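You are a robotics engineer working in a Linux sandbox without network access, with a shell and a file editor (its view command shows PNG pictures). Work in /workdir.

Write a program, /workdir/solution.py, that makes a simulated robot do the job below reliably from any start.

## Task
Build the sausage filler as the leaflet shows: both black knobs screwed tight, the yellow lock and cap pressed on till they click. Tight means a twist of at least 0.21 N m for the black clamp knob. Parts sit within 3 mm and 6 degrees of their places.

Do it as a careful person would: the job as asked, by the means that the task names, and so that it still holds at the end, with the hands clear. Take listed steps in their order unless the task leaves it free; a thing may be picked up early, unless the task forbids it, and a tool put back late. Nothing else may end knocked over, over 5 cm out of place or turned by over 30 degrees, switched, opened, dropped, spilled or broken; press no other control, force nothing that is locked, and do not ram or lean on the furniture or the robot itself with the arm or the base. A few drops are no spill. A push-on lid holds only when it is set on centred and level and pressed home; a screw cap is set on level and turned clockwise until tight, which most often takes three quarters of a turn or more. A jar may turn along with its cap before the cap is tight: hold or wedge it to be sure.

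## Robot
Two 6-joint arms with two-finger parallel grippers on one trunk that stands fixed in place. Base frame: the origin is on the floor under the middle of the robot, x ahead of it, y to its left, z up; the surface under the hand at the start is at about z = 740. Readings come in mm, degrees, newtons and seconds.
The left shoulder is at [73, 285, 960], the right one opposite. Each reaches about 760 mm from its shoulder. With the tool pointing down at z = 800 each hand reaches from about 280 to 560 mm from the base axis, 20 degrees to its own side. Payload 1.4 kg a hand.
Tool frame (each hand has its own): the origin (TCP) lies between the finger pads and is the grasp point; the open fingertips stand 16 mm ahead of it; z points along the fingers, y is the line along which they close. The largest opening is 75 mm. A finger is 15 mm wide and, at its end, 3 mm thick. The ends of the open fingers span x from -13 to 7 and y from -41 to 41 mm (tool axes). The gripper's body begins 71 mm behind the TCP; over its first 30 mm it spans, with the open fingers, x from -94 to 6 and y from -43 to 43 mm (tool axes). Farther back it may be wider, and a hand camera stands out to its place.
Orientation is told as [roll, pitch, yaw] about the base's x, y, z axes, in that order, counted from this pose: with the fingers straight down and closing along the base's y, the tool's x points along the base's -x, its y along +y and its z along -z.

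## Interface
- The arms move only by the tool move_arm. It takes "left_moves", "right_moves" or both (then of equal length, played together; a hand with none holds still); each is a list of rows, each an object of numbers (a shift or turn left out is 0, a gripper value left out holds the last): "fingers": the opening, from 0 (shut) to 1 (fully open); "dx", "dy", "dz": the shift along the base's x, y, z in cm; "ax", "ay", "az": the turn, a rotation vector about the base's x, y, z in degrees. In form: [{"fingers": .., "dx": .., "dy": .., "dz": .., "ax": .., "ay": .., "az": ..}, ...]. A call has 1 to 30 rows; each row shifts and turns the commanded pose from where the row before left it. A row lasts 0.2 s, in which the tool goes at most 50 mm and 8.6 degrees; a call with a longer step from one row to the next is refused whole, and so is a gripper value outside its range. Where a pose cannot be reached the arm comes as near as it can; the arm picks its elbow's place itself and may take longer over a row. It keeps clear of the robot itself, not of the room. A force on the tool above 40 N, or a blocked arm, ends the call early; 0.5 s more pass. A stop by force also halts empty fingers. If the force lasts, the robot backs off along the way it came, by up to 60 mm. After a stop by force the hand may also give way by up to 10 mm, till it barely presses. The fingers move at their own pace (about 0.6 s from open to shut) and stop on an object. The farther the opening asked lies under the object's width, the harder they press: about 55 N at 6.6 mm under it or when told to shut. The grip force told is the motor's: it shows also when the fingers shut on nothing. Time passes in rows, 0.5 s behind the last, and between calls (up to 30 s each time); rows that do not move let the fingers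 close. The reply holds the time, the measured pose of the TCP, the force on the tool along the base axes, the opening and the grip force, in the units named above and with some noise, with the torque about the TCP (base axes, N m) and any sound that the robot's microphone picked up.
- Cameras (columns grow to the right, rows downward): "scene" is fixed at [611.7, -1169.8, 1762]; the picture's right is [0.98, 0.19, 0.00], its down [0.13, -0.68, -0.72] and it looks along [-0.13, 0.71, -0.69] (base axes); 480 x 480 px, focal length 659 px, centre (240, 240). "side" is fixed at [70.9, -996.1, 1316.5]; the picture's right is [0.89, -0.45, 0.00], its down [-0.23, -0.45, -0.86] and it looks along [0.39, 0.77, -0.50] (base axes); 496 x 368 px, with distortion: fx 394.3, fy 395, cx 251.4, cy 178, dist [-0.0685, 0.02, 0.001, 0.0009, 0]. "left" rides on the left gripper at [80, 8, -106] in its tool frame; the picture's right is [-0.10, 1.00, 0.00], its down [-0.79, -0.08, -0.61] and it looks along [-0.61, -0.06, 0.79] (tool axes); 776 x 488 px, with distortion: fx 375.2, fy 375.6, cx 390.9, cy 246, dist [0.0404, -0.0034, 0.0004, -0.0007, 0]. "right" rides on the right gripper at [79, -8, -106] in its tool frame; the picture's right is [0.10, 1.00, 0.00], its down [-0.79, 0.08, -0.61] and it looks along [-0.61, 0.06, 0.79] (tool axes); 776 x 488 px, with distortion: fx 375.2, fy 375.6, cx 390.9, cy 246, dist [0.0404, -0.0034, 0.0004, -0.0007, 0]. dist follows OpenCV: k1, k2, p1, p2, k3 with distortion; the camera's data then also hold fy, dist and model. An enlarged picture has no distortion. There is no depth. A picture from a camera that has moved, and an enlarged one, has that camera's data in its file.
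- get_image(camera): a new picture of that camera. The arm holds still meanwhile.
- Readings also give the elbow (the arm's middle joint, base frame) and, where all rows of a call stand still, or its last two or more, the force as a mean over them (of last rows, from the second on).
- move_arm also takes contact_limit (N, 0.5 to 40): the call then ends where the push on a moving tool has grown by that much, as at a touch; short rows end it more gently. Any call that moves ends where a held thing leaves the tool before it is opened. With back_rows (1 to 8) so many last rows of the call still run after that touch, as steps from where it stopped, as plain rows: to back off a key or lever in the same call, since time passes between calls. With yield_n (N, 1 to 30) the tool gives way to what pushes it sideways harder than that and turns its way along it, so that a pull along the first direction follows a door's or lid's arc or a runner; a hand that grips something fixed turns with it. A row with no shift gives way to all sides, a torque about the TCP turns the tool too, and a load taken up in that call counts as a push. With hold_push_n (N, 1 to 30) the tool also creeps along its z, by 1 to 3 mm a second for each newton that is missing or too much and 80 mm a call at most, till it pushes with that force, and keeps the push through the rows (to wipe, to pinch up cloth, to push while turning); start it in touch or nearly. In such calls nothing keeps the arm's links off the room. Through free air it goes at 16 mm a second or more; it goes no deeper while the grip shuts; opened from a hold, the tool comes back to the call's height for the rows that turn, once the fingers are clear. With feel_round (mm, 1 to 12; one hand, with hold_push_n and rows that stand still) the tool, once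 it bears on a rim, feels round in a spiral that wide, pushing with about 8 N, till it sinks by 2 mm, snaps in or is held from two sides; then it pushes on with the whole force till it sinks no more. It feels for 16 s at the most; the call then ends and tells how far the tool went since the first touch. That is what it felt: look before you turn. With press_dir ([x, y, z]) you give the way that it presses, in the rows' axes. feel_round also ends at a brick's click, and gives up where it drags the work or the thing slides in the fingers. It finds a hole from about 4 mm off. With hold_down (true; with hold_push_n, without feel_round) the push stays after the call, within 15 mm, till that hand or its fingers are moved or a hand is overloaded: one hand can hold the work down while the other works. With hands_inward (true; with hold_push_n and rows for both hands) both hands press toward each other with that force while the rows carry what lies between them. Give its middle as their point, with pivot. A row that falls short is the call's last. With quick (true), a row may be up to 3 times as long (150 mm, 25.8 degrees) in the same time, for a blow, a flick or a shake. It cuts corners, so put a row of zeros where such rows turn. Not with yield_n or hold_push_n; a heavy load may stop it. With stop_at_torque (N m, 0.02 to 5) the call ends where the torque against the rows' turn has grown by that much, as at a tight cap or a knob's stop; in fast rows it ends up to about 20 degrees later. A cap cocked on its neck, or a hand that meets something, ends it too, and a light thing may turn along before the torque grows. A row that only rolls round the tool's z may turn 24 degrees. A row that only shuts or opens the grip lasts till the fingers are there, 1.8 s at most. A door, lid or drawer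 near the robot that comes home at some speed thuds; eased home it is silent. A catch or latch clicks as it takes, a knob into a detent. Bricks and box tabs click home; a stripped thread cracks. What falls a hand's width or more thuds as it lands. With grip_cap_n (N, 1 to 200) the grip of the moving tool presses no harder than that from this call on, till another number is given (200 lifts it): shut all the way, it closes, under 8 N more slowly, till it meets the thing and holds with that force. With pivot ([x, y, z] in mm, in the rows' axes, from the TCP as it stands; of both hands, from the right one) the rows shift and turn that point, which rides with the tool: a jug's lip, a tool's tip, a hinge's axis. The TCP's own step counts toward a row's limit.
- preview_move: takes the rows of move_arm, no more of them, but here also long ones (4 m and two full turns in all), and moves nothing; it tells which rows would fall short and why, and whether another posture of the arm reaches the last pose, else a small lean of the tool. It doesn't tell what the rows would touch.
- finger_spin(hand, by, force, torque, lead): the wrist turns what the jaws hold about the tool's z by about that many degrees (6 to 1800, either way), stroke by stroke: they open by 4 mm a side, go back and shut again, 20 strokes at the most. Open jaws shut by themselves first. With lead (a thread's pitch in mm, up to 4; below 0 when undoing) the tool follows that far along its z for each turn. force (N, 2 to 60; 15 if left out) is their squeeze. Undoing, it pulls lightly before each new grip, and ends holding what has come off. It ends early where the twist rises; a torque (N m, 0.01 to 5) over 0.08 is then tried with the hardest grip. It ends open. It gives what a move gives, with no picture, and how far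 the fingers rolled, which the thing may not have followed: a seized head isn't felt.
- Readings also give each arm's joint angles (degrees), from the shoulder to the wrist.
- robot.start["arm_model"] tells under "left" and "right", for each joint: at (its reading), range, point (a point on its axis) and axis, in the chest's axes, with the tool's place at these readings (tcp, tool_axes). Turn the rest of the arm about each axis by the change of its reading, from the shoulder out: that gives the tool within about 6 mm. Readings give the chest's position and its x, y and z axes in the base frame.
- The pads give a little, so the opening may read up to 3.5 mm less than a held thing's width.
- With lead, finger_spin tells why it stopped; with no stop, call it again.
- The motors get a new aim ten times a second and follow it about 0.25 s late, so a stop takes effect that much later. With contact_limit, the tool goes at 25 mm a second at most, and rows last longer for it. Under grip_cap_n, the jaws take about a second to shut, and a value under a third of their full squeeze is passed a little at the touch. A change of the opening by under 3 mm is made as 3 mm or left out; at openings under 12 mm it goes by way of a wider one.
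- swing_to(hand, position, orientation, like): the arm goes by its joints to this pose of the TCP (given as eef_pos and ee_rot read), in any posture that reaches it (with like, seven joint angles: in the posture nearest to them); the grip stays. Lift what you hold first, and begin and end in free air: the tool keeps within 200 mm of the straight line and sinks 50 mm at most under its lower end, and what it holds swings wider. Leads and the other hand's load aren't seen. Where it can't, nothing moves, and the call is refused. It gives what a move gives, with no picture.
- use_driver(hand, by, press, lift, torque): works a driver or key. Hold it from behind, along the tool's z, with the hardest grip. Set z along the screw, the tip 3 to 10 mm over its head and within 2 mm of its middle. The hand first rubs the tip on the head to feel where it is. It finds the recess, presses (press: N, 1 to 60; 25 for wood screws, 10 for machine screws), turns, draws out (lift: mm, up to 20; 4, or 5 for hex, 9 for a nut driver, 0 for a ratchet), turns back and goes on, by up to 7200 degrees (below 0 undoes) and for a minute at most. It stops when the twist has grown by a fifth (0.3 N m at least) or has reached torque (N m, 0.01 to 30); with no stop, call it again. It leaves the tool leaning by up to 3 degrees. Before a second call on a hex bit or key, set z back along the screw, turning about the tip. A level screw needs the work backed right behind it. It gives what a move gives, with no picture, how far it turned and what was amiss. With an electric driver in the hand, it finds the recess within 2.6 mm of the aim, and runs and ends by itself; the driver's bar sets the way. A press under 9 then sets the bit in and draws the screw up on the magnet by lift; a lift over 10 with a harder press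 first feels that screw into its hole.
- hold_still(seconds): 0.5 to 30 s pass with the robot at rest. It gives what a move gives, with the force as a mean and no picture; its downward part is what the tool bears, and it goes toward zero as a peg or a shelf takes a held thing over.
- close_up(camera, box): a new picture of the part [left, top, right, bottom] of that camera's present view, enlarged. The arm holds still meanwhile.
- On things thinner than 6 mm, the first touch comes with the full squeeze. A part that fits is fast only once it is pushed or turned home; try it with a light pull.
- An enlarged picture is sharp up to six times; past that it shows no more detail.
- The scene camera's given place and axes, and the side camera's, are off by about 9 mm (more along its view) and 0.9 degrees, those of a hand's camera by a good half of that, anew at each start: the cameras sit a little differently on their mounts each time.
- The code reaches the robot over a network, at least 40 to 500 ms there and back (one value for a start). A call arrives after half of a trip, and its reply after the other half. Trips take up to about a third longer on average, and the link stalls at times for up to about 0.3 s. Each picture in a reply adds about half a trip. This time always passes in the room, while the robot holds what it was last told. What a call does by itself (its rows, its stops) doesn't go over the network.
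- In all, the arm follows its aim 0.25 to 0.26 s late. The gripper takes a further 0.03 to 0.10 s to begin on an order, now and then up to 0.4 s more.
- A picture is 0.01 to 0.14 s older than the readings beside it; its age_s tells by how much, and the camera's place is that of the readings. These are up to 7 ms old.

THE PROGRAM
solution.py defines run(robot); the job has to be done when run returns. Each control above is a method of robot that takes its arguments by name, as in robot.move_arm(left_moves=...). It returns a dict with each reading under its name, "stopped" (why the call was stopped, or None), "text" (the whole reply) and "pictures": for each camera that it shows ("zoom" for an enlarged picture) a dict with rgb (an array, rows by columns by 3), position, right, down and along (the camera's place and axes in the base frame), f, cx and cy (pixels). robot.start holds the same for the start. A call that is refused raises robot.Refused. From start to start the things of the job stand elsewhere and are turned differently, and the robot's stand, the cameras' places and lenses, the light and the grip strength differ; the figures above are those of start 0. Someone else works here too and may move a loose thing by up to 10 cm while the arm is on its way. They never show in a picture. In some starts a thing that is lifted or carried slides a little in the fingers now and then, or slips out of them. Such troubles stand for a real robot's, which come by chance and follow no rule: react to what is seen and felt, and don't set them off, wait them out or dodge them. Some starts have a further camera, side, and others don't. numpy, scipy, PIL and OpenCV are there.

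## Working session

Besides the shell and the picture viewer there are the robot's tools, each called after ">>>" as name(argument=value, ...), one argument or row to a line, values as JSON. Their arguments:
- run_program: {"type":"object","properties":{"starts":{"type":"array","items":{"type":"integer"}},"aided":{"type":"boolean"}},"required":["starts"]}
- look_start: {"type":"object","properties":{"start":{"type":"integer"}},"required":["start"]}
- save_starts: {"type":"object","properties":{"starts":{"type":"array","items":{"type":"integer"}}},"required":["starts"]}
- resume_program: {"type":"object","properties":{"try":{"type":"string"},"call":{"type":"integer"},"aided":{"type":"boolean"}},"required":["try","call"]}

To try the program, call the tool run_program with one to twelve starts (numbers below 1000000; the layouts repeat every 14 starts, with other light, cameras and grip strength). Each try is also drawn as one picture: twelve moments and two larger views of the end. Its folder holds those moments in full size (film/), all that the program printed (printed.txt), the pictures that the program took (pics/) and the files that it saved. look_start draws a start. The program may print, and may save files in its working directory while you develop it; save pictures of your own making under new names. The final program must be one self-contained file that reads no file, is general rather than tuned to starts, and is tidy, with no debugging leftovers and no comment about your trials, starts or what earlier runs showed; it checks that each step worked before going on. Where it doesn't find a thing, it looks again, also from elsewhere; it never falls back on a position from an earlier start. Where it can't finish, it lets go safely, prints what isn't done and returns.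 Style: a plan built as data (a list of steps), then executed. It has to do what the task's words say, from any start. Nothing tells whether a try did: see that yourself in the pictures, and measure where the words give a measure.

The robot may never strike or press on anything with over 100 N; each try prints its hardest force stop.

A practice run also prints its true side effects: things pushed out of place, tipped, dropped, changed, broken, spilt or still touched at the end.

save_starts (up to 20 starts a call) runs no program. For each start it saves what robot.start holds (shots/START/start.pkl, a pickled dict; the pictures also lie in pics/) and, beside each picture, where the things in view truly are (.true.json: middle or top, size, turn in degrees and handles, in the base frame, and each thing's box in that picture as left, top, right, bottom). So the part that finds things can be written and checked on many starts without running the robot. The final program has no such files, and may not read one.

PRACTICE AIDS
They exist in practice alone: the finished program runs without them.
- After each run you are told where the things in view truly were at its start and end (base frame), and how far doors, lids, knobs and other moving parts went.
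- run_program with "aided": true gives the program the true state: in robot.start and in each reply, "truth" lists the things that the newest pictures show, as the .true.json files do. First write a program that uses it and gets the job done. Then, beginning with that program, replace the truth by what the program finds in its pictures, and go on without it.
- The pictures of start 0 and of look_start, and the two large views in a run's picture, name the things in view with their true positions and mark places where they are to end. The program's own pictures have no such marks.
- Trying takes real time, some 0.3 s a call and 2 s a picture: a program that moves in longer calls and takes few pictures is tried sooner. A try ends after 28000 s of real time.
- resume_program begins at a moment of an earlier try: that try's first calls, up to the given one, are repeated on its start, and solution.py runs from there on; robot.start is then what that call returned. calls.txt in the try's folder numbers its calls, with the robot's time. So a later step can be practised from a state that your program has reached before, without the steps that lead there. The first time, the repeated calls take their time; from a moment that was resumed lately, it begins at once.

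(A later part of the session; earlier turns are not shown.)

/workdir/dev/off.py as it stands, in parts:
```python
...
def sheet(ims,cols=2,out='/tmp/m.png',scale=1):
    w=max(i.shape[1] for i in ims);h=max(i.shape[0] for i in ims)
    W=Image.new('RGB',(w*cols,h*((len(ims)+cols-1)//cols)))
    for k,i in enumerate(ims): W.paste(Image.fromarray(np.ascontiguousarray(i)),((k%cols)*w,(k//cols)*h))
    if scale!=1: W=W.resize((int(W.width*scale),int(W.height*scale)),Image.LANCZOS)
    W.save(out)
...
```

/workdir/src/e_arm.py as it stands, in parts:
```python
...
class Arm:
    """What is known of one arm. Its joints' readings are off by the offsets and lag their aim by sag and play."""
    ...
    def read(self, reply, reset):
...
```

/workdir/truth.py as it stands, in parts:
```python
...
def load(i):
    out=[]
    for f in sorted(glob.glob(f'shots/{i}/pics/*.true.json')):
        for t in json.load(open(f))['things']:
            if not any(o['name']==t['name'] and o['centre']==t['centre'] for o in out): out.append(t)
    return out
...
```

```bash
cd /workdir && cat src/f_calibration.py src/h_planning.py src/i_rig.py src/j_survey.py dev/e11.py
```

```text
# ---------------------------------------------------------------- calibration

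def fit_mount(arm, pictures):
    """Finds where the camera sits on the hand from pictures of the open fingers. Gives the edges' support."""
    camera = Body(None, arm.mount, (4, 4, 8, 0.6, 0.6, 0.6))
    views = [View(picture, camera) for picture in pictures]
    gap = shift(0, arm.opening / 2)
    fingers = [Body(FINGER, gap), Body(FINGER, OTHER_FINGER @ gap)]
    for view in views:
        view.tone = np.minimum(view.tone, view.grey - 0.25)
    tries = []
    for depth in (-14, -7, 0, 7, 14):
        camera.at = arm.mount @ shift(z=depth)
        tries.append((min(fit(views, fingers, reaches=(9, 5, 2.5, 1)))[0], camera.at))
    support, mount = max(tries, key=lambda item: item[0])
    if support > 0.45:
        arm.mount = arm.seen_mount = mount
    return support


def sight_base(view, guess, yaws=range(0, 180, 10), reach=80):
    """Finds the base in one view whatever the camera's error. Gives the support and the camera's pose on the base."""
    red = hue_mask(view, "red").astype(np.uint8)
    sharp, flat = copy.copy(view), copy.copy(view)
    flat.tone = cv2.GaussianBlur(np.dstack([cv2.morphologyEx(red, cv2.MORPH_CLOSE, np.ones((3, 3)))] * 3)
                                 .astype(np.float32), (0, 0), 1.5)
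    found = scan(flat, ROUGH_BASE, red, [shift(z=TABLE) @ turn("z", yaw) for yaw in yaws], guess, reach, 5.0)
    base, tries = Body(BASE, np.eye(4)), [(0, None)]

    def polish(camera):
        sharp.camera = Body(None, camera, (20, 20, 20, 4, 4, 4))
        support, count = fit([sharp], [base], reaches=(6, 3, 3, 1.5, 0.7))[0]
        tries.append((support * (count > 150), sharp.camera.at))
        return max(tries, key=lambda item: item[0])

    best = tries[0]
    for (_, at), flip in itertools.product(found[:6], (0, 180)):
        if best[0] < 0.8 or flip:
            flat.camera = Body(None, inverse(at @ turn("z", flip)) @ view.camera.at, (20, 20, 20, 4, 4, 4))
            fit([flat], [Body(ROUGH_BASE, base.at)], reaches=(24, 14, 14, 7, 3))
            best = polish(flat.camera.at)
        if best[0] >= 0.8 and flip:
            break
    for _ in range(14):
        if 0 < best[0] < 0.82:
            best = polish(nudged(shift(z=60), CHANCE.normal(0, (2, 2, 4, 1.5, 1.5, 1.5))) @ shift(z=-60) @ best[1])
    return best


ERROR_SPREAD = np.array([0.5, 0.5, 0.4, 3, 2, 3] + [0.3] * 6 + [2.5, 4, 1.2, 0.35, 0.35, 1e-3])


def arm_model(arm, errors):
    """The joints' offsets, the camera's mount and the root's pose for errors given in units of their spread."""
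    offsets, tweak, slip = (errors * ERROR_SPREAD).reshape(3, 6)
    usual = solve(arm.side, hand_at((400, 250 * arm.side, 800)))
    root = chain(arm.side, np.array([usual, usual + offsets]))[0][:, :3, 3]
    return offsets, nudged(np.eye(4), tweak) @ arm.seen_mount, nudged(shift(*root[0]), slip) @ shift(*-root[1])


def calibrate(arms, rounds):
    """Fits the arms' errors to rounds of sightings (arm, its joints, its camera's pose on the base).

    The base stands still within a round. Gives its pose in the last one, and each sighting's miss there.
    """
    count, middle = len(ERROR_SPREAD) * len(arms), np.array([0, 0, 60.0])
    sightings = [sighting for sightings in rounds for sighting in sightings]
    turn_of = np.repeat(np.arange(len(rounds)), [len(sightings) for sightings in rounds])
    joints = np.array([sensed for _, sensed, _ in sightings])
    backwards = np.array([inverse(camera) for _, _, camera in sightings])

    def bases(x):
        found = np.zeros_like(backwards)
        for arm, errors in zip(arms, x[:count].reshape(len(arms), -1)):
            offsets, mount, root = arm_model(arm, errors)
            own = [sighting[0] is arm for sighting in sightings]
            found[own] = root @ chain(arm.side, joints[own] + offsets)[0] @ mount @ backwards[own]
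        return found

    def misses(x):
        places = np.array([turn("z", -yaw) @ shift(-px, -py, -TABLE) for px, py, yaw in x[count:].reshape(-1, 3)])
        seen = places[turn_of] @ bases(x)
        spins = Rotation.from_matrix(seen[:, :3, :3]).as_rotvec(degrees=True)
        return np.c_[(seen[:, :3, :3] @ middle + seen[:, :3, 3] - middle) / 0.55, spins / 0.16]

    x = np.zeros(count)
    for base in bases(x)[np.searchsorted(turn_of, np.arange(len(rounds)))]:
        x = np.r_[x, base[:2, 3], bearing(base[:, 0])]
    for loss in ("soft_l1", "cauchy"):
        x = least_squares(lambda x: np.r_[x[:count], misses(x).ravel()], x, loss=loss, f_scale=3, max_nfev=20).x
    for arm, errors in zip(arms, x[:count].reshape(len(arms), -1)):
        arm.offsets, arm.mount, arm.root = arm_model(arm, errors)
    return shift(*x[-3:-1], TABLE) @ turn("z", x[-1]), np.abs(misses(x)[-len(rounds[-1]):]).max(1)


# ---------------------------------------------------------------- keeping clear

def hand_corners(opening, tips=True):
    """The outermost points of the hand in the tool's axes."""
    finger = [(7, 27, -54), (-96, 27, -54), (-96, 0, -54)] + [(x, 3, 16) for x in (6.2, -4.8) if tips]
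    finger = np.array(finger, float) + (0, opening / 2, 0)
    housing = [corner for s in HOUSING.solids for corner in itertools.product(*zip(s.low, s.high))]
    return np.vstack([finger, finger * (1, -1, 1), housing])


# ---------------------------------------------------------------- the robot's controls

class Rig:
    """The robot with both arms, driven by joint paths."""

    def __init__(self, robot):
        self.robot = robot
        self.arms = [Arm(name, robot.start) for name in ("left", "right")]
        self.heard = ""

    def other(self, arm):
        return self.arms[arm is self.arms[0]]

    def call(self, control, moving, **arguments):
        """Runs a control and takes in its readings. Tells whether it ran to its end."""
        reply = getattr(self.robot, control)(**arguments)
        ended = not reply["stopped"] and "commanded pose is now" not in reply["text"]
        for arm in self.arms:
            arm.read(reply, arm in moving and not (ended and control == "move_arm"))
        self.heard = reply["text"]
        return ended

    def send(self, aims, rest=0, **options):
        """Leads arms through their aims together and lets them rest for some rows."""
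        rows = {arm: arm.rows(path) for arm, path in aims.items()}
        count = max(map(len, rows.values())) + rest
        for arm, path in aims.items():
            rows[arm] += [{}] * (count - len(rows[arm]))
            arm.aim = path[-1]
        return all(self.call("move_arm", aims, **{arm.name + "_moves": rows[arm][k:k + 30] for arm in aims}, **options)
                   for k in range(0, count, 30))

    def follow(self, paths, pace=35.0, rest=0, free=True, **options):
        """Leads arms along joint paths; free tells that they touch nothing."""
        spread = paced([arm.side for arm in paths], list(paths.values()), pace)
        ended = self.send({arm: arm.aims(path) for arm, path in zip(paths, spread)}, rest, **options)
        for arm in paths if ended and free else ():
            arm.learn()
        return ended

    def swing(self, goals, rest=0):
        """Leads arms together straight to these joint angles."""
        return self.follow({arm: np.linspace(arm.joints, goal, 40) for arm, goal in goals.items()}, rest=rest)

    def fingers(self, arm, gap, **options):
        row = {"fingers": float(np.clip(gap / WIDEST, 0, 1))}
        return self.call("move_arm", [arm], **{arm.name + "_moves": [row]}, **options)

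    def picture(self, arm, points=None):
        """A picture of the hand's camera, enlarged as far as it still holds these points."""
        zoom = 1.0
        if points is not None:
            local = carry(inverse(arm.tool @ arm.mount), points)
            wide = self.robot.start["pictures"][arm.name]
            size = np.array(wide["rgb"].shape[1::-1], float)
            pixels = (local[:, :2] / np.maximum(local[:, 2:], 20) * wide["f"] + (wide["cx"], wide["cy"])).clip(0, size)
            zoom = min(5.0, (size / (np.ptp(pixels, axis=0) + 30)).min())
        if zoom < 1.25:
            return self.robot.get_image(camera=arm.name)["pictures"][arm.name]
        half = size / zoom / 2
        middle = ((pixels.min(0) + pixels.max(0)) / 2).clip(half, size - half)
        return self.robot.close_up(camera=arm.name, box=np.r_[middle - half, middle + half].tolist())["pictures"]["zoom"]

    def look(self, arm, points=None):
        return arm.view(self.picture(arm, points))


# ---------------------------------------------------------------- the first look round

SURVEY = ((35, 220, 0, -45), (35, 400, 7, 45), (10, 440, 12, 45), (0, 330, 4, 0), (-10, 440, 12, -45),
          (-35, 400, 7, -45), (-35, 220, 0, 45))
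CLEAR_HEIGHT = 972.0


def around(point, size):
    return np.asarray(point) + size * np.array(list(itertools.product((-1, 1), repeat=3)))


def vantages(arm, point, nearest, farthest, count=2500):
    """Postures from which the hand's camera has the point in view, clear of the fingers."""
    turned = (turns(2, CHANCE.uniform(-110, 110, count)) @ turns(1, CHANCE.uniform(-25, 45, count))
              @ FINGERS_DOWN[:3, :3] @ turns(0, CHANCE.uniform(-25, 25, count)))
    ray = arm.mount[:3, :3] @ (0, -0.29, 0.96)
    tools = np.tile(np.eye(4), (count, 1, 1))
    tools[:, :3, :3] = turned
    tools[:, :3, 3] = point - turned @ arm.mount[:3, 3] - CHANCE.uniform(nearest, farthest, (count, 1)) * (turned @ ray)
    joints = arm.solve(tools)
    return joints[(headroom(joints) > 10) & (tools[:, 0, 3] > 240) & (tools[:, 1, 3] * arm.side > -90)]


def stays_high(arm, goal):
    tools = arm.tools(np.linspace(arm.joints, goal, 9))
    lowest = (tools[:, 2:3, :3] @ hand_corners(arm.opening).T + tools[:, 2:3, 3:]).min((1, 2))
    return lowest[-1] > CLEAR_HEIGHT and lowest.min() > min(CLEAR_HEIGHT - 15, lowest[0] - 1)


def rest_posture(arm):
    return arm.posture(45 * arm.side, 230, 0, -30 * arm.side, 1000)


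def measure_cameras(rig):
    """Finds where each camera sits on its hand, and shuts the fingers out of its way."""
    pictures = {arm: [] for arm in rig.arms}
    for posture in ((0, 230, -3, 0), (10, 300, 2, 0), SURVEY[0]):
        rig.swing({arm: arm.posture(*posture) for arm in rig.arms}, rest=1)
        for arm in rig.arms:
            pictures[arm].append(rig.picture(arm))
    for arm in rig.arms:
        fit_mount(arm, pictures[arm])
        rig.fingers(arm, 0)


def sweep(rig, offset=0.0):
    """Pictures of the whole table, each with its arm and that arm's readings."""
    shots = []
    for swing, *posture in SURVEY:
        rig.swing({arm: arm.posture(swing + offset, *posture) for arm in rig.arms}, rest=1)
        shots += [(arm, arm.sensed, rig.picture(arm)) for arm in rig.arms]
    rig.swing({arm: rest_posture(arm) for arm in rig.arms})
    return shots


def view_of(shot):
    arm, sensed, picture = shot
    then = copy.copy(arm)
    then.sensed, then.opening = sensed, 0.0
    return then.view(picture)


def spot_base(shots):
    """Roughly where the base stands: the largest red patch that turns out to have its shape."""
    patches = []
    for k, shot in enumerate(shots):
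        view = view_of(shot)
        _, _, stats, middles = cv2.connectedComponentsWithStats(hue_mask(view, "red").astype(np.uint8))
        for area, ray in zip(stats[1:, cv2.CC_STAT_AREA], view.rays(middles[1:])):
            depth = (TABLE + 35 - view.eye[2]) / min(ray[2], -1e-6)
            if depth < 700 and area * (depth / view.focal[0]) ** 2 > 6000:
                patches.append((area * depth, k, (view.eye + depth * ray)[:2]))
    for _, k, spot in sorted(patches, key=lambda patch: -patch[0])[:8]:
        view = view_of(shots[k])
        support, camera = sight_base(view, spot)
        if support > 0.62:
            return (view.camera.at @ inverse(camera))[:2, 3]
    return None


def calibrate_on_base(rig, spot):
    """Looks at the base from many postures to learn the arms' errors. Gives the base's pose."""
    middle, sightings = np.r_[spot, TABLE + 50], []
    for arm in rig.arms:
        choices, used, good = vantages(arm, middle, 280, 600), [arm.joints], 0
        for _ in range(8):
            novelty = np.min([np.linalg.norm((choices - q) * (1, 1, 0.5, 1, 1.5, 0.7), axis=1) for q in used], 0)
            goal = next((choices[k] for k in np.argsort(-novelty) if stays_high(arm, choices[k])), None)
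            if goal is None or good == 4:
                break
            used.append(goal)
            rig.swing({arm: goal}, rest=1)
            support, camera = sight_base(rig.look(arm, around(middle, 85)), spot)
            if support > 0.74:
                sightings.append((arm, arm.sensed, camera))
                good += 1
        if good < 2:
            raise Failed(f"the {arm.name} hand's camera cannot make out the base")
        rig.swing({arm: arm.posture(0, 280, 8, 0, 1020)})
        rig.swing({arm: rest_posture(arm)})
    return calibrate(rig.arms, [sightings])[0]
import pickle, time
def run(robot):
    t0=time.process_time(); rig=Rig(robot); measure_cameras(rig); shots=sweep(rig); spot=spot_base(shots); print(spot,time.process_time()-t0)
    base=None
    try: base=calibrate_on_base(rig,spot); print((base@shift(0,-5))[:2,3].round(1),round(bearing(base[:,0]),1),time.process_time()-t0)
    finally: pickle.dump(dict(arms=[vars(a) for a in rig.arms],shots=[(a.name,q,p) for a,q,p in shots],base=base),open('survey.pkl','wb'))
```

```bash
cd /workdir; cat dev/off.py; ls runs | tail -30; ls dev
```

```text
# offline helpers
import glob, json, pickle, os, sys, time
for f in sorted(glob.glob('/workdir/src/[a-y]_*.py')): exec(compile(open(f).read(),f,'exec'))
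np.set_printoptions(precision=2, suppress=True, linewidth=170)
from PIL import Image
def loadpic(stem):
    p=json.load(open(stem+'.json')); p['rgb']=np.array(Image.open(stem+'.png').convert('RGB')); return p
def overlay(view,bodies,others=(),scale=1,rot=True,gain=1.0,box=None):
    im=cv2.resize(np.clip((np.exp(view.tone)-25)*float(gain),0,255).astype(np.uint8),None,fx=scale,fy=scale,interpolation=cv2.INTER_CUBIC)
    for b in bodies:
        t=Trace(view,b,(*bodies,*others))
        if len(t.contours)==0: continue
        for u,v in (t.project()[1]+0.5)*scale-0.5: cv2.circle(im,(int(u*16),int(v*16)),16,(0,255,0),-1,cv2.LINE_AA,4)
    if box is not None: im=im[int(box[1]*scale):int(box[3]*scale),int(box[0]*scale):int(box[2]*scale)]
    return im[::-1,::-1] if rot else im
def sheet(ims,cols=2,out='/tmp/m.png',scale=1):
    w=max(i.shape[1] for i in ims);h=max(i.shape[0] for i in ims)
    W=Image.new('RGB',(w*cols,h*((len(ims)+cols-1)//cols)))
    for k,i in enumerate(ims): W.paste(Image.fromarray(np.ascontiguousarray(i)),((k%cols)*w,(k//cols)*h))
    if scale!=1: W=W.resize((int(W.width*scale),int(W.height*scale)),Image.LANCZOS)
    W.save(out)
def dimfit(make,d,keys,pairs,free,reaches=(2,1,0.6,0.4),others=()):
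    """pairs: list of (view, body); all bodies get shape make(d); free: bodies with slack"""
    from scipy.optimize import least_squares
    for reach in reaches:
        sh=make(d); tr=[]
        for v,b in pairs:
            b.shape=sh; t=Trace(v,b,(b,*others)); t.eye=carry(inverse(b.at),v.eye); allc=sh.contours(t.eye)
            t.mask=v.sees(carry(b.at,allc[:,:3]),(b,*others))
            if t.mask.sum()<4: continue
            t.search(reach); _,miss,_,w=t.misfit(0.5*reach); _,px,_,n=t.project()
            t.n=n; t.e=px+n*(miss*t.scale)[:,None]; t.w=np.sqrt(w); tr.append(t)
        a0=[b.at for b in free]; x0=np.array([d[k] for k in keys],float); nf=6*len(free)
        sl=np.concatenate([b.slack for b in free])
        def res(x):
            for i,b in enumerate(free): b.at=nudged(a0[i],x[6*i:6*i+6])
            dd=dict(d); dd.update(zip(keys,x[nf:])); s=make(dd); r=[0.3*x[:nf]/sl,0.05*(x[nf:]-x0)]
            for t in tr:
                c=s.contours(t.eye)
                if len(c)!=len(t.mask): r.append(np.zeros(len(t.w))); continue
                c=c[t.mask]
                r.append(t.w*((t.view.project(carry(t.body.at,c[:,:3]))[0]-t.e)*t.n).sum(1))
            return np.concatenate(r)
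        s=least_squares(res,np.r_[np.zeros(nf),x0],loss='soft_l1',f_scale=0.7,diff_step=None,max_nfev=8); r=res(s.x)
        d.update(zip(keys,s.x[nf:].tolist()))
    for v,b in pairs: b.shape=make(d)
    print({k:round(d[k],2) for k in keys},'rms px %.2f'%np.sqrt(np.mean(r**2)))

def load_run(path):
    D=pickle.load(open(path+'/log.pkl','rb')); arms={}
    for l in D['log']:
        if l['h'] not in arms:
            a=arms[l['h']]=Arm.__new__(Arm); a.name=l['h']; a.side=1 if l['h']=='left' else -1; a.offsets=np.zeros(6); a.root=np.eye(4); a.mount=a.seen_mount=l['mount']; a.opening=l['opening']; a.held=None
    return D,arms
def mkview(arms,l):
    a=arms[l['h']]; a.sensed=l['sensed']; a.opening=l['opening']; return a.view(l['pic'])

def load_cal(st):
    D,arms=load_run(f'runs/012_start{st}'); c,B=pickle.load(open('dev/cal012.pkl','rb'))[st]
    for h,a in arms.items(): a.offsets,a.mount,a.root=c[h]
    return D,arms,B
007_start0
008_start0
009_start1
009_start6
009_start9
010_start1
010_start6
011_start0
011_start10
011_start8
012_start0
012_start1
012_start10
012_start12
012_start2
012_start5
012_start6
012_start7
013_start0
013_start1
014_start0
014_start1
015_start0
016_start0
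016_start1
016_start2
016_start3
016_start4
016_start5
016_start6
basefit.py
cal011.pkl
cal012.pkl
cams006.pkl
cams006b.pkl
dims.py
e1.py
e10.py
e11.py
e2.py
e3.py
e4.py
e5.py
e6.py
e7.py
e8.py
e9.py
fingerfit.py
fkerr.py
fkerr2.py
kin.py
layouts.pkl
lib0.py
off.py
sight012.pkl
t1.py
t2.py
t3.py
t4.py
t5.py
t6.py
t7.py
```

>>> run_program(
  starts=[7,8,9,10,11,12,13],
)

```text
start 7: the program ran to its end; ended at 108 s after 55 calls; force stops 0; side effects: none; picture: runs/017_start7/film.png
truly, at the start (base frame, mm): sausage filler base middle [472.0, -152.0, 841.0], turned -169.0 degrees; filling nozzle middle [627.0, 202.0, 753.0], turned -56.0 degrees; blue sealing ring middle [420.0, 210.0, 756.0], turned -90.0 degrees; filler barrel middle [717.0, -98.0, 795.0], turned -141.0 degrees; piston middle [733.0, 66.0, 829.0], turned -169.0 degrees; red bridge middle [552.0, -345.0, 761.0], turned -91.0 degrees; nylon washer middle [378.0, -499.0, 742.0], turned -166.0 degrees; nylon washer middle [598.0, -631.0, 742.0], turned -103.0 degrees; hand wheel middle [512.0, -507.0, 747.0], turned 92.0 degrees; yellow nozzle lock middle [355.0, 19.0, 746.0], turned 3.0 degrees; black clamp knob middle [640.0, -285.0, 748.0], turned -176.0 degrees; black clamp knob middle [732.0, -233.0, 748.0], turned 148.0 degrees; yellow spindle cap middle [357.0, -314.0, 748.0], turned -162.0 degrees; washer rest middle [440.0, -340.0, 747.0], turned -90.0 degrees; lock rest middle [440.0, 110.0, 746.0], turned -90.0 degrees; nozzle rest middle [480.0, 20.0, 748.0], turned -90.0 degrees
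truly, at the end (base frame, mm): sausage filler base middle [472.0, -152.0, 841.0], turned -169.0 degrees; filling nozzle middle [627.0, 202.0, 753.0], turned -56.0 degrees; blue sealing ring middle [420.0, 210.0, 756.0], turned -90.0 degrees; filler barrel middle [717.0, -98.0, 795.0], turned -141.0 degrees; piston middle [733.0, 66.0, 829.0], turned -169.0 degrees; red bridge middle [552.0, -345.0, 761.0], turned -91.0 degrees; nylon washer middle [378.0, -499.0, 742.0], turned -166.0 degrees; nylon washer middle [598.0, -631.0, 742.0], turned -103.0 degrees; hand wheel middle [512.0, -507.0, 747.0], turned 92.0 degrees; yellow nozzle lock middle [355.0, 19.0, 746.0], turned 3.0 degrees; black clamp knob middle [640.0, -285.0, 748.0], turned -176.0 degrees; black clamp knob middle [732.0, -233.0, 748.0], turned 148.0 degrees; yellow spindle cap middle [357.0, -314.0, 748.0], turned -162.0 degrees; washer rest middle [440.0, -340.0, 747.0], turned -90.0 degrees; seal board middle [420.0, 210.0, 747.0], turned -90.0 degrees; bridge rest middle [552.0, -345.0, 748.0], turned -91.0 degrees
[ 493.61075104 -147.31705257] 3.079872838
[ 475.7 -150.3] -168.1 7.350142546

start 8: the program ran to its end; ended at 121 s after 58 calls; force stops 0; side effects: none; picture: runs/017_start8/film.png
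truly, at the start (base frame, mm): sausage filler base middle [532.0, -52.0, 841.0], turned 114.0 degrees; filling nozzle middle [357.0, -88.0, 753.0], turned 135.0 degrees; blue sealing ring middle [363.0, 319.0, 756.0], turned -94.0 degrees; filler barrel middle [723.0, 117.0, 795.0], turned 129.0 degrees; piston middle [525.0, 323.0, 829.0], turned -74.0 degrees; red bridge middle [503.0, -338.0, 761.0], turned -93.0 degrees; nylon washer middle [280.0, -36.0, 742.0], turned -109.0 degrees; nylon washer middle [370.0, 3.0, 742.0], turned -152.0 degrees; hand wheel middle [300.0, -469.0, 747.0], turned -148.0 degrees; yellow nozzle lock middle [236.0, -105.0, 746.0], turned -86.0 degrees; black clamp knob middle [248.0, -207.0, 748.0], turned 2.0 degrees; black clamp knob middle [387.0, -373.0, 748.0], turned -171.0 degrees; yellow spindle cap middle [599.0, -259.0, 748.0], turned -20.0 degrees; washer rest middle [340.0, -240.0, 747.0], turned -90.0 degrees; nozzle rest middle [380.0, 120.0, 748.0], turned -90.0 degrees; lock rest middle [340.0, 210.0, 746.0], turned -90.0 degrees
truly, at the end (base frame, mm): sausage filler base middle [532.0, -52.0, 841.0], turned 114.0 degrees; filling nozzle middle [357.0, -88.0, 753.0], turned 135.0 degrees; blue sealing ring middle [363.0, 319.0, 756.0], turned -94.0 degrees; filler barrel middle [723.0, 117.0, 795.0], turned 129.0 degrees; piston middle [525.0, 323.0, 829.0], turned -74.0 degrees; red bridge middle [503.0, -338.0, 761.0], turned -93.0 degrees; nylon washer middle [280.0, -36.0, 742.0], turned -109.0 degrees; nylon washer middle [370.0, 3.0, 742.0], turned -152.0 degrees; hand wheel middle [300.0, -469.0, 747.0], turned -148.0 degrees; yellow nozzle lock middle [236.0, -105.0, 746.0], turned -86.0 degrees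; black clamp knob middle [248.0, -207.0, 748.0], turned 2.0 degrees; black clamp knob middle [387.0, -373.0, 748.0], turned -171.0 degrees; yellow spindle cap middle [599.0, -259.0, 748.0], turned -20.0 degrees; seal board middle [363.0, 319.0, 747.0], turned -94.0 degrees; washer rest middle [340.0, -240.0, 747.0], turned -90.0 degrees; lock rest middle [340.0, 210.0, 746.0], turned -90.0 degrees
[533.94953322 -47.55298063] 2.242953471
[533.5 -53.5] 114.2 7.149452859

start 9: the program ran to its end; ended at 97 s after 55 calls; force stops 0; side effects: none; picture: runs/017_start9/film.png
truly, at the start (base frame, mm): sausage filler base middle [637.0, 7.0, 841.0], turned -83.0 degrees; filling nozzle middle [542.0, -178.0, 753.0], turned -54.0 degrees; blue sealing ring middle [481.0, 302.0, 756.0], turned -104.0 degrees; filler barrel middle [680.0, -190.0, 795.0], turned 45.0 degrees; piston middle [605.0, 266.0, 829.0], turned 9.0 degrees; red bridge middle [628.0, -384.0, 761.0], turned -84.0 degrees; nylon washer middle [459.0, -52.0, 742.0], turned 57.0 degrees; nylon washer middle [533.0, -257.0, 742.0], turned 20.0 degrees; hand wheel middle [437.0, -536.0, 747.0], turned -142.0 degrees; yellow nozzle lock middle [385.0, -35.0, 746.0], turned 134.0 degrees; black clamp knob middle [553.0, -338.0, 748.0], turned -172.0 degrees; black clamp knob middle [419.0, -111.0, 748.0], turned -148.0 degrees; yellow spindle cap middle [402.0, -173.0, 748.0], turned 173.0 degrees; washer rest middle [440.0, -290.0, 747.0], turned -90.0 degrees; lock rest middle [440.0, 160.0, 746.0], turned -90.0 degrees; nozzle rest middle [480.0, 70.0, 748.0], turned -90.0 degrees
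truly, at the end (base frame, mm): sausage filler base middle [637.0, 7.0, 841.0], turned -83.0 degrees; filling nozzle middle [542.0, -178.0, 753.0], turned -54.0 degrees; blue sealing ring middle [481.0, 302.0, 756.0], turned -104.0 degrees; filler barrel middle [680.0, -190.0, 795.0], turned 45.0 degrees; piston middle [605.0, 266.0, 829.0], turned 9.0 degrees; red bridge middle [628.0, -384.0, 761.0], turned -84.0 degrees; nylon washer middle [459.0, -52.0, 742.0], turned 57.0 degrees; nylon washer middle [533.0, -257.0, 742.0], turned 20.0 degrees; hand wheel middle [437.0, -536.0, 747.0], turned -142.0 degrees; yellow nozzle lock middle [385.0, -35.0, 746.0], turned 134.0 degrees; black clamp knob middle [553.0, -338.0, 748.0], turned -172.0 degrees; black clamp knob middle [419.0, -111.0, 748.0], turned -148.0 degrees; yellow spindle cap middle [402.0, -173.0, 748.0], turned 173.0 degrees; washer rest middle [440.0, -290.0, 747.0], turned -90.0 degrees; seal board middle [481.0, 302.0, 747.0], turned -104.0 degrees
[635.11889531  10.86069177] 1.480213242
[638.6   8.4] -83.0 4.052791535

start 10: the program ran to its end; ended at 121 s after 55 calls; force stops 0; side effects: none; picture: runs/017_start10/film.png
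truly, at the start (base frame, mm): sausage filler base middle [514.0, -11.0, 841.0], turned 89.0 degrees; filling nozzle middle [671.0, 83.0, 753.0], turned -144.0 degrees; blue sealing ring middle [436.0, 406.0, 756.0], turned -106.0 degrees; filler barrel middle [551.0, 248.0, 795.0], turned -100.0 degrees; piston middle [756.0, 229.0, 829.0], turned 97.0 degrees; red bridge middle [636.0, -253.0, 761.0], turned -92.0 degrees; nylon washer middle [535.0, -156.0, 742.0], turned 67.0 degrees; nylon washer middle [427.0, -284.0, 742.0], turned -111.0 degrees; hand wheel middle [610.0, -418.0, 747.0], turned -68.0 degrees; yellow nozzle lock middle [560.0, 158.0, 746.0], turned 146.0 degrees; black clamp knob middle [326.0, -80.0, 748.0], turned -132.0 degrees; black clamp knob middle [391.0, -19.0, 748.0], turned 70.0 degrees; yellow spindle cap middle [387.0, 41.0, 748.0], turned 173.0 degrees; washer rest middle [390.0, -190.0, 747.0], turned -90.0 degrees; nozzle rest middle [430.0, 170.0, 748.0], turned -90.0 degrees; lock rest middle [390.0, 260.0, 746.0], turned -90.0 degrees
truly, at the end (base frame, mm): sausage filler base middle [514.0, -11.0, 841.0], turned 89.0 degrees; filling nozzle middle [671.0, 83.0, 753.0], turned -144.0 degrees; blue sealing ring middle [436.0, 406.0, 756.0], turned -106.0 degrees; filler barrel middle [551.0, 248.0, 795.0], turned -100.0 degrees; piston middle [756.0, 229.0, 829.0], turned 97.0 degrees; red bridge middle [636.0, -253.0, 761.0], turned -92.0 degrees; nylon washer middle [535.0, -156.0, 742.0], turned 67.0 degrees; nylon washer middle [427.0, -284.0, 742.0], turned -111.0 degrees; hand wheel middle [610.0, -418.0, 747.0], turned -68.0 degrees; yellow nozzle lock middle [560.0, 158.0, 746.0], turned 146.0 degrees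; black clamp knob middle [326.0, -80.0, 748.0], turned -132.0 degrees; black clamp knob middle [391.0, -19.0, 748.0], turned 70.0 degrees; yellow spindle cap middle [387.0, 41.0, 748.0], turned 173.0 degrees; seal board middle [436.0, 406.0, 747.0], turned -106.0 degrees; lock rest middle [390.0, 260.0, 746.0], turned -90.0 degrees; washer rest middle [390.0, -190.0, 747.0], turned -90.0 degrees
[503.10386331  -3.27976807] 2.1795779619999998
[515.6 -10.5] 88.6 5.22195413

start 11: the program ran to its end; ended at 119 s after 56 calls; force stops 0; side effects: none; picture: runs/017_start11/film.png
truly, at the start (base frame, mm): sausage filler base middle [414.0, -232.0, 841.0], turned -88.0 degrees; filling nozzle middle [267.0, -185.0, 753.0], turned 42.0 degrees; blue sealing ring middle [415.0, 120.0, 756.0], turned -56.0 degrees; filler barrel middle [607.0, 8.0, 795.0], turned -25.0 degrees; piston middle [462.0, -57.0, 829.0], turned 9.0 degrees; red bridge middle [426.0, -445.0, 761.0], turned -114.0 degrees; nylon washer middle [534.0, -494.0, 742.0], turned 170.0 degrees; nylon washer middle [251.0, -303.0, 742.0], turned -11.0 degrees; hand wheel middle [494.0, -610.0, 747.0], turned -102.0 degrees; yellow nozzle lock middle [219.0, 112.0, 746.0], turned -56.0 degrees; black clamp knob middle [201.0, -453.0, 748.0], turned -109.0 degrees; black clamp knob middle [600.0, -172.0, 748.0], turned -68.0 degrees; yellow spindle cap middle [344.0, -391.0, 748.0], turned 19.0 degrees; washer rest middle [290.0, -390.0, 747.0], turned -90.0 degrees; nozzle rest middle [330.0, -30.0, 748.0], turned -90.0 degrees; lock rest middle [290.0, 60.0, 746.0], turned -90.0 degrees
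truly, at the end (base frame, mm): sausage filler base middle [414.0, -232.0, 841.0], turned -88.0 degrees; filling nozzle middle [267.0, -185.0, 753.0], turned 42.0 degrees; blue sealing ring middle [415.0, 120.0, 756.0], turned -56.0 degrees; filler barrel middle [607.0, 8.0, 795.0], turned -25.0 degrees; piston middle [462.0, -57.0, 829.0], turned 9.0 degrees; red bridge middle [426.0, -445.0, 761.0], turned -114.0 degrees; nylon washer middle [534.0, -494.0, 742.0], turned 170.0 degrees; nylon washer middle [251.0, -303.0, 742.0], turned -11.0 degrees; hand wheel middle [494.0, -610.0, 747.0], turned -102.0 degrees; yellow nozzle lock middle [219.0, 112.0, 746.0], turned -56.0 degrees; black clamp knob middle [201.0, -453.0, 748.0], turned -109.0 degrees; black clamp knob middle [600.0, -172.0, 748.0], turned -68.0 degrees; yellow spindle cap middle [344.0, -391.0, 748.0], turned 19.0 degrees; washer rest middle [290.0, -390.0, 747.0], turned -90.0 degrees; bridge rest middle [426.0, -445.0, 748.0], turned -114.0 degrees
[ 410.03054564 -228.89152183] 2.209216461
[ 415.9 -234.6] -87.9 5.976029872

start 12: the program ran to its end; ended at 98 s after 55 calls; force stops 0; side effects: none; picture: runs/017_start12/film.png
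truly, at the start (base frame, mm): sausage filler base middle [515.0, -150.0, 841.0], turned -90.0 degrees; filling nozzle middle [713.0, -99.0, 753.0], turned 99.0 degrees; blue sealing ring middle [414.0, 255.0, 756.0], turned -68.0 degrees; filler barrel middle [363.0, -158.0, 795.0], turned -177.0 degrees; piston middle [597.0, 29.0, 829.0], turned 157.0 degrees; red bridge middle [564.0, -402.0, 761.0], turned -86.0 degrees; nylon washer middle [348.0, -46.0, 742.0], turned 108.0 degrees; nylon washer middle [327.0, -505.0, 742.0], turned 58.0 degrees; hand wheel middle [363.0, -552.0, 747.0], turned 58.0 degrees; yellow nozzle lock middle [685.0, 146.0, 746.0], turned -19.0 degrees; black clamp knob middle [451.0, -312.0, 748.0], turned -161.0 degrees; black clamp knob middle [576.0, -595.0, 748.0], turned -179.0 degrees; yellow spindle cap middle [564.0, -283.0, 748.0], turned 61.0 degrees; lock rest middle [390.0, 110.0, 746.0], turned -90.0 degrees; nozzle rest middle [430.0, 20.0, 748.0], turned -90.0 degrees; washer rest middle [390.0, -340.0, 747.0], turned -90.0 degrees
truly, at the end (base frame, mm): sausage filler base middle [515.0, -150.0, 841.0], turned -90.0 degrees; filling nozzle middle [713.0, -99.0, 753.0], turned 99.0 degrees; blue sealing ring middle [414.0, 255.0, 756.0], turned -68.0 degrees; filler barrel middle [363.0, -158.0, 795.0], turned -177.0 degrees; piston middle [597.0, 29.0, 829.0], turned 157.0 degrees; red bridge middle [564.0, -402.0, 761.0], turned -86.0 degrees; nylon washer middle [348.0, -46.0, 742.0], turned 108.0 degrees; nylon washer middle [327.0, -505.0, 742.0], turned 58.0 degrees; hand wheel middle [363.0, -552.0, 747.0], turned 58.0 degrees; yellow nozzle lock middle [685.0, 146.0, 746.0], turned -19.0 degrees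; black clamp knob middle [451.0, -312.0, 748.0], turned -161.0 degrees; black clamp knob middle [576.0, -595.0, 748.0], turned -179.0 degrees; yellow spindle cap middle [564.0, -283.0, 748.0], turned 61.0 degrees; washer rest middle [390.0, -340.0, 747.0], turned -90.0 degrees; seal board middle [414.0, 255.0, 747.0], turned -68.0 degrees; bridge rest middle [564.0, -402.0, 748.0], turned -86.0 degrees
[ 511.87851478 -152.21862496] 2.173788207
[ 515.8 -152.2] -90.2 4.799831044

start 13: the program ran to its end; ended at 100 s after 54 calls; force stops 0; side effects: none; picture: runs/017_start13/film.png
truly, at the start (base frame, mm): sausage filler base middle [562.0, -69.0, 841.0], turned 94.0 degrees; filling nozzle middle [362.0, 196.0, 753.0], turned 5.0 degrees; blue sealing ring middle [455.0, 337.0, 756.0], turned -93.0 degrees; filler barrel middle [597.0, 124.0, 795.0], turned -174.0 degrees; piston middle [661.0, 364.0, 829.0], turned -123.0 degrees; red bridge middle [612.0, -291.0, 761.0], turned -95.0 degrees; nylon washer middle [443.0, -116.0, 742.0], turned 148.0 degrees; nylon washer middle [345.0, -299.0, 742.0], turned 159.0 degrees; hand wheel middle [529.0, -462.0, 747.0], turned 54.0 degrees; yellow nozzle lock middle [554.0, 408.0, 746.0], turned 162.0 degrees; black clamp knob middle [451.0, -333.0, 748.0], turned -92.0 degrees; black clamp knob middle [382.0, -74.0, 748.0], turned -112.0 degrees; yellow spindle cap middle [370.0, -413.0, 748.0], turned -57.0 degrees; washer rest middle [440.0, -240.0, 747.0], turned -90.0 degrees; lock rest middle [440.0, 210.0, 746.0], turned -90.0 degrees; nozzle rest middle [480.0, 120.0, 748.0], turned -90.0 degrees
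truly, at the end (base frame, mm): sausage filler base middle [562.0, -69.0, 841.0], turned 94.0 degrees; filling nozzle middle [362.0, 196.0, 753.0], turned 5.0 degrees; blue sealing ring middle [455.0, 337.0, 756.0], turned -93.0 degrees; filler barrel middle [597.0, 124.0, 795.0], turned -174.0 degrees; piston middle [661.0, 364.0, 829.0], turned -123.0 degrees; red bridge middle [612.0, -291.0, 761.0], turned -95.0 degrees; nylon washer middle [443.0, -116.0, 742.0], turned 148.0 degrees; nylon washer middle [345.0, -299.0, 742.0], turned 159.0 degrees; hand wheel middle [529.0, -462.0, 747.0], turned 54.0 degrees; yellow nozzle lock middle [554.0, 408.0, 746.0], turned 162.0 degrees; black clamp knob middle [451.0, -333.0, 748.0], turned -92.0 degrees; black clamp knob middle [382.0, -74.0, 748.0], turned -112.0 degrees; yellow spindle cap middle [370.0, -413.0, 748.0], turned -57.0 degrees; seal board middle [455.0, 337.0, 747.0], turned -93.0 degrees; washer rest middle [440.0, -240.0, 747.0], turned -90.0 degrees; lock rest middle [440.0, 210.0, 746.0], turned -90.0 degrees
[562.71212567 -33.25033641] 2.161047204
[564.3 -69. ] 94.4 4.6035538879999995
```

```bash
cd /workdir && cat >> dev/off.py <<'EOF'

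def load_survey(st):
    import glob as g
    D=pickle.load(open(g.glob(f'/workdir/runs/01[67]_start{st}/survey.pkl')[0],'rb')); arms={}
    for v in D['arms']:
        a=Arm.__new__(Arm); vars(a).update(v); arms[a.name]=a
    return arms,[(arms[h],q,p) for h,q,p in D['shots']],D['base']
LAYOUTS=pickle.load(open('/workdir/dev/layouts.pkl','rb'))
EOF
export OMP_NUM_THREADS=1 OPENBLAS_NUM_THREADS=1
cat > /tmp/a.py <<'EOF'
exec(open('dev/off.py').read())
print(type(LAYOUTS)); L=LAYOUTS[0]
for t in L: print(t)
arms,shots,base=load_survey(0)
sheet([s[2]['rgb'][::-1,::-1] for s in shots],4,scale=0.6)
EOF
python3 /tmp/a.py
```

```text
<class 'dict'>
{'name': 'sausage filler base', 'centre': [525.0, -126.0, 841.0], 'size': [190.0, 130.0, 203.0], 'yaw': -24.0, 'tilt': 0, 'foot_top_z': [740.0, 943.0], 'box': [187, 225, 331, 354]}
{'name': 'filling nozzle', 'centre': [523.0, 26.0, 753.0], 'size': [36.0, 90.0, 36.0], 'yaw': -100.0, 'tilt': 7, 'foot_top_z': [730.0, 776.0], 'box': [367, 252, 398, 325]}
{'name': 'blue sealing ring', 'centre': [420.0, 264.0, 756.0], 'size': [90.0, 90.0, 4.0], 'yaw': -80.0, 'tilt': 0, 'foot_top_z': [754.0, 758.0], 'box': [561, 151, 652, 228]}
{'name': 'filler barrel', 'centre': [641.0, 125.0, 795.0], 'size': [90.0, 90.0, 110.0], 'yaw': 160.0, 'tilt': 0, 'foot_top_z': [740.0, 850.0], 'box': [428, 309, 518, 422]}
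{'name': 'piston', 'centre': [631.0, 299.0, 829.0], 'size': [82.0, 82.0, 179.0], 'yaw': 65.0, 'tilt': 0, 'foot_top_z': [740.0, 919.0], 'box': [587, 291, 615, 313]}
{'name': 'red bridge', 'centre': [580.0, -393.0, 761.0], 'size': [176.0, 44.0, 10.0], 'yaw': -79.0, 'tilt': 0, 'foot_top_z': [756.0, 766.0], 'box': [-12, 336, 126, 400]}
{'name': 'nylon washer', 'centre': [453.0, -368.0, 742.0], 'size': [24.0, 24.0, 4.0], 'yaw': 61.0, 'tilt': 0, 'foot_top_z': [740.0, 744.0], 'box': [-10, 269, 15, 289]}
{'name': 'nylon washer', 'centre': [318.0, -423.0, 742.0], 'size': [24.0, 24.0, 4.0], 'yaw': 117.0, 'tilt': 0, 'foot_top_z': [740.0, 744.0]}
{'name': 'hand wheel', 'centre': [402.0, -561.0, 747.0], 'size': [90.0, 90.0, 14.0], 'yaw': 2.0, 'tilt': 0, 'foot_top_z': [740.0, 754.0]}
{'name': 'yellow nozzle lock', 'centre': [297.0, -84.0, 746.0], 'size': [40.0, 13.0, 27.0], 'yaw': 175.0, 'tilt': 90, 'foot_top_z': [740.0, 753.0], 'box': [206, 74, 253, 131]}
{'name': 'black clamp knob', 'centre': [373.0, -207.0, 748.0], 'size': [30.0, 30.0, 17.0], 'yaw': 1.0, 'tilt': 0, 'foot_top_z': [740.0, 757.0], 'box': [97, 184, 142, 219]}
{'name': 'black clamp knob', 'centre': [638.0, -260.0, 748.0], 'size': [30.0, 30.0, 17.0], 'yaw': -173.0, 'tilt': 0, 'foot_top_z': [740.0, 757.0]}
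{'name': 'yellow spindle cap', 'centre': [344.0, -153.0, 748.0], 'size': [18.0, 18.0, 17.0], 'yaw': -119.0, 'tilt': 0, 'foot_top_z': [740.0, 757.0], 'box': [153, 152, 182, 178]}
{'name': 'washer rest', 'centre': [390.0, -290.0, 747.0], 'size': [96.0, 40.0, 14.0], 'yaw': -90.0, 'tilt': 0, 'foot_top_z': [740.0, 754.0], 'box': [-10, 196, 106, 249]}
{'name': 'nozzle rest', 'centre': [430.0, 70.0, 748.0], 'size': [56.0, 90.0, 15.0], 'yaw': -90.0, 'tilt': 0, 'foot_top_z': [740.0, 755.0], 'box': [389, 173, 447, 251]}
{'name': 'lock rest', 'centre': [390.0, 160.0, 746.0], 'size': [60.0, 36.0, 12.0], 'yaw': -90.0, 'tilt': 0, 'foot_top_z': [740.0, 752.0], 'box': [474, 151, 541, 195]}
{'name': 'seal board', 'centre': [420.0, 264.0, 747.0], 'size': [100.0, 100.0, 14.0], 'yaw': -80.0, 'tilt': 0, 'foot_top_z': [740.0, 754.0]}
{'name': 'bridge rest', 'centre': [580.0, -393.0, 748.0], 'size': [150.0, 56.0, 16.0], 'yaw': -79.0, 'tilt': 0, 'foot_top_z': [740.0, 756.0]}
```

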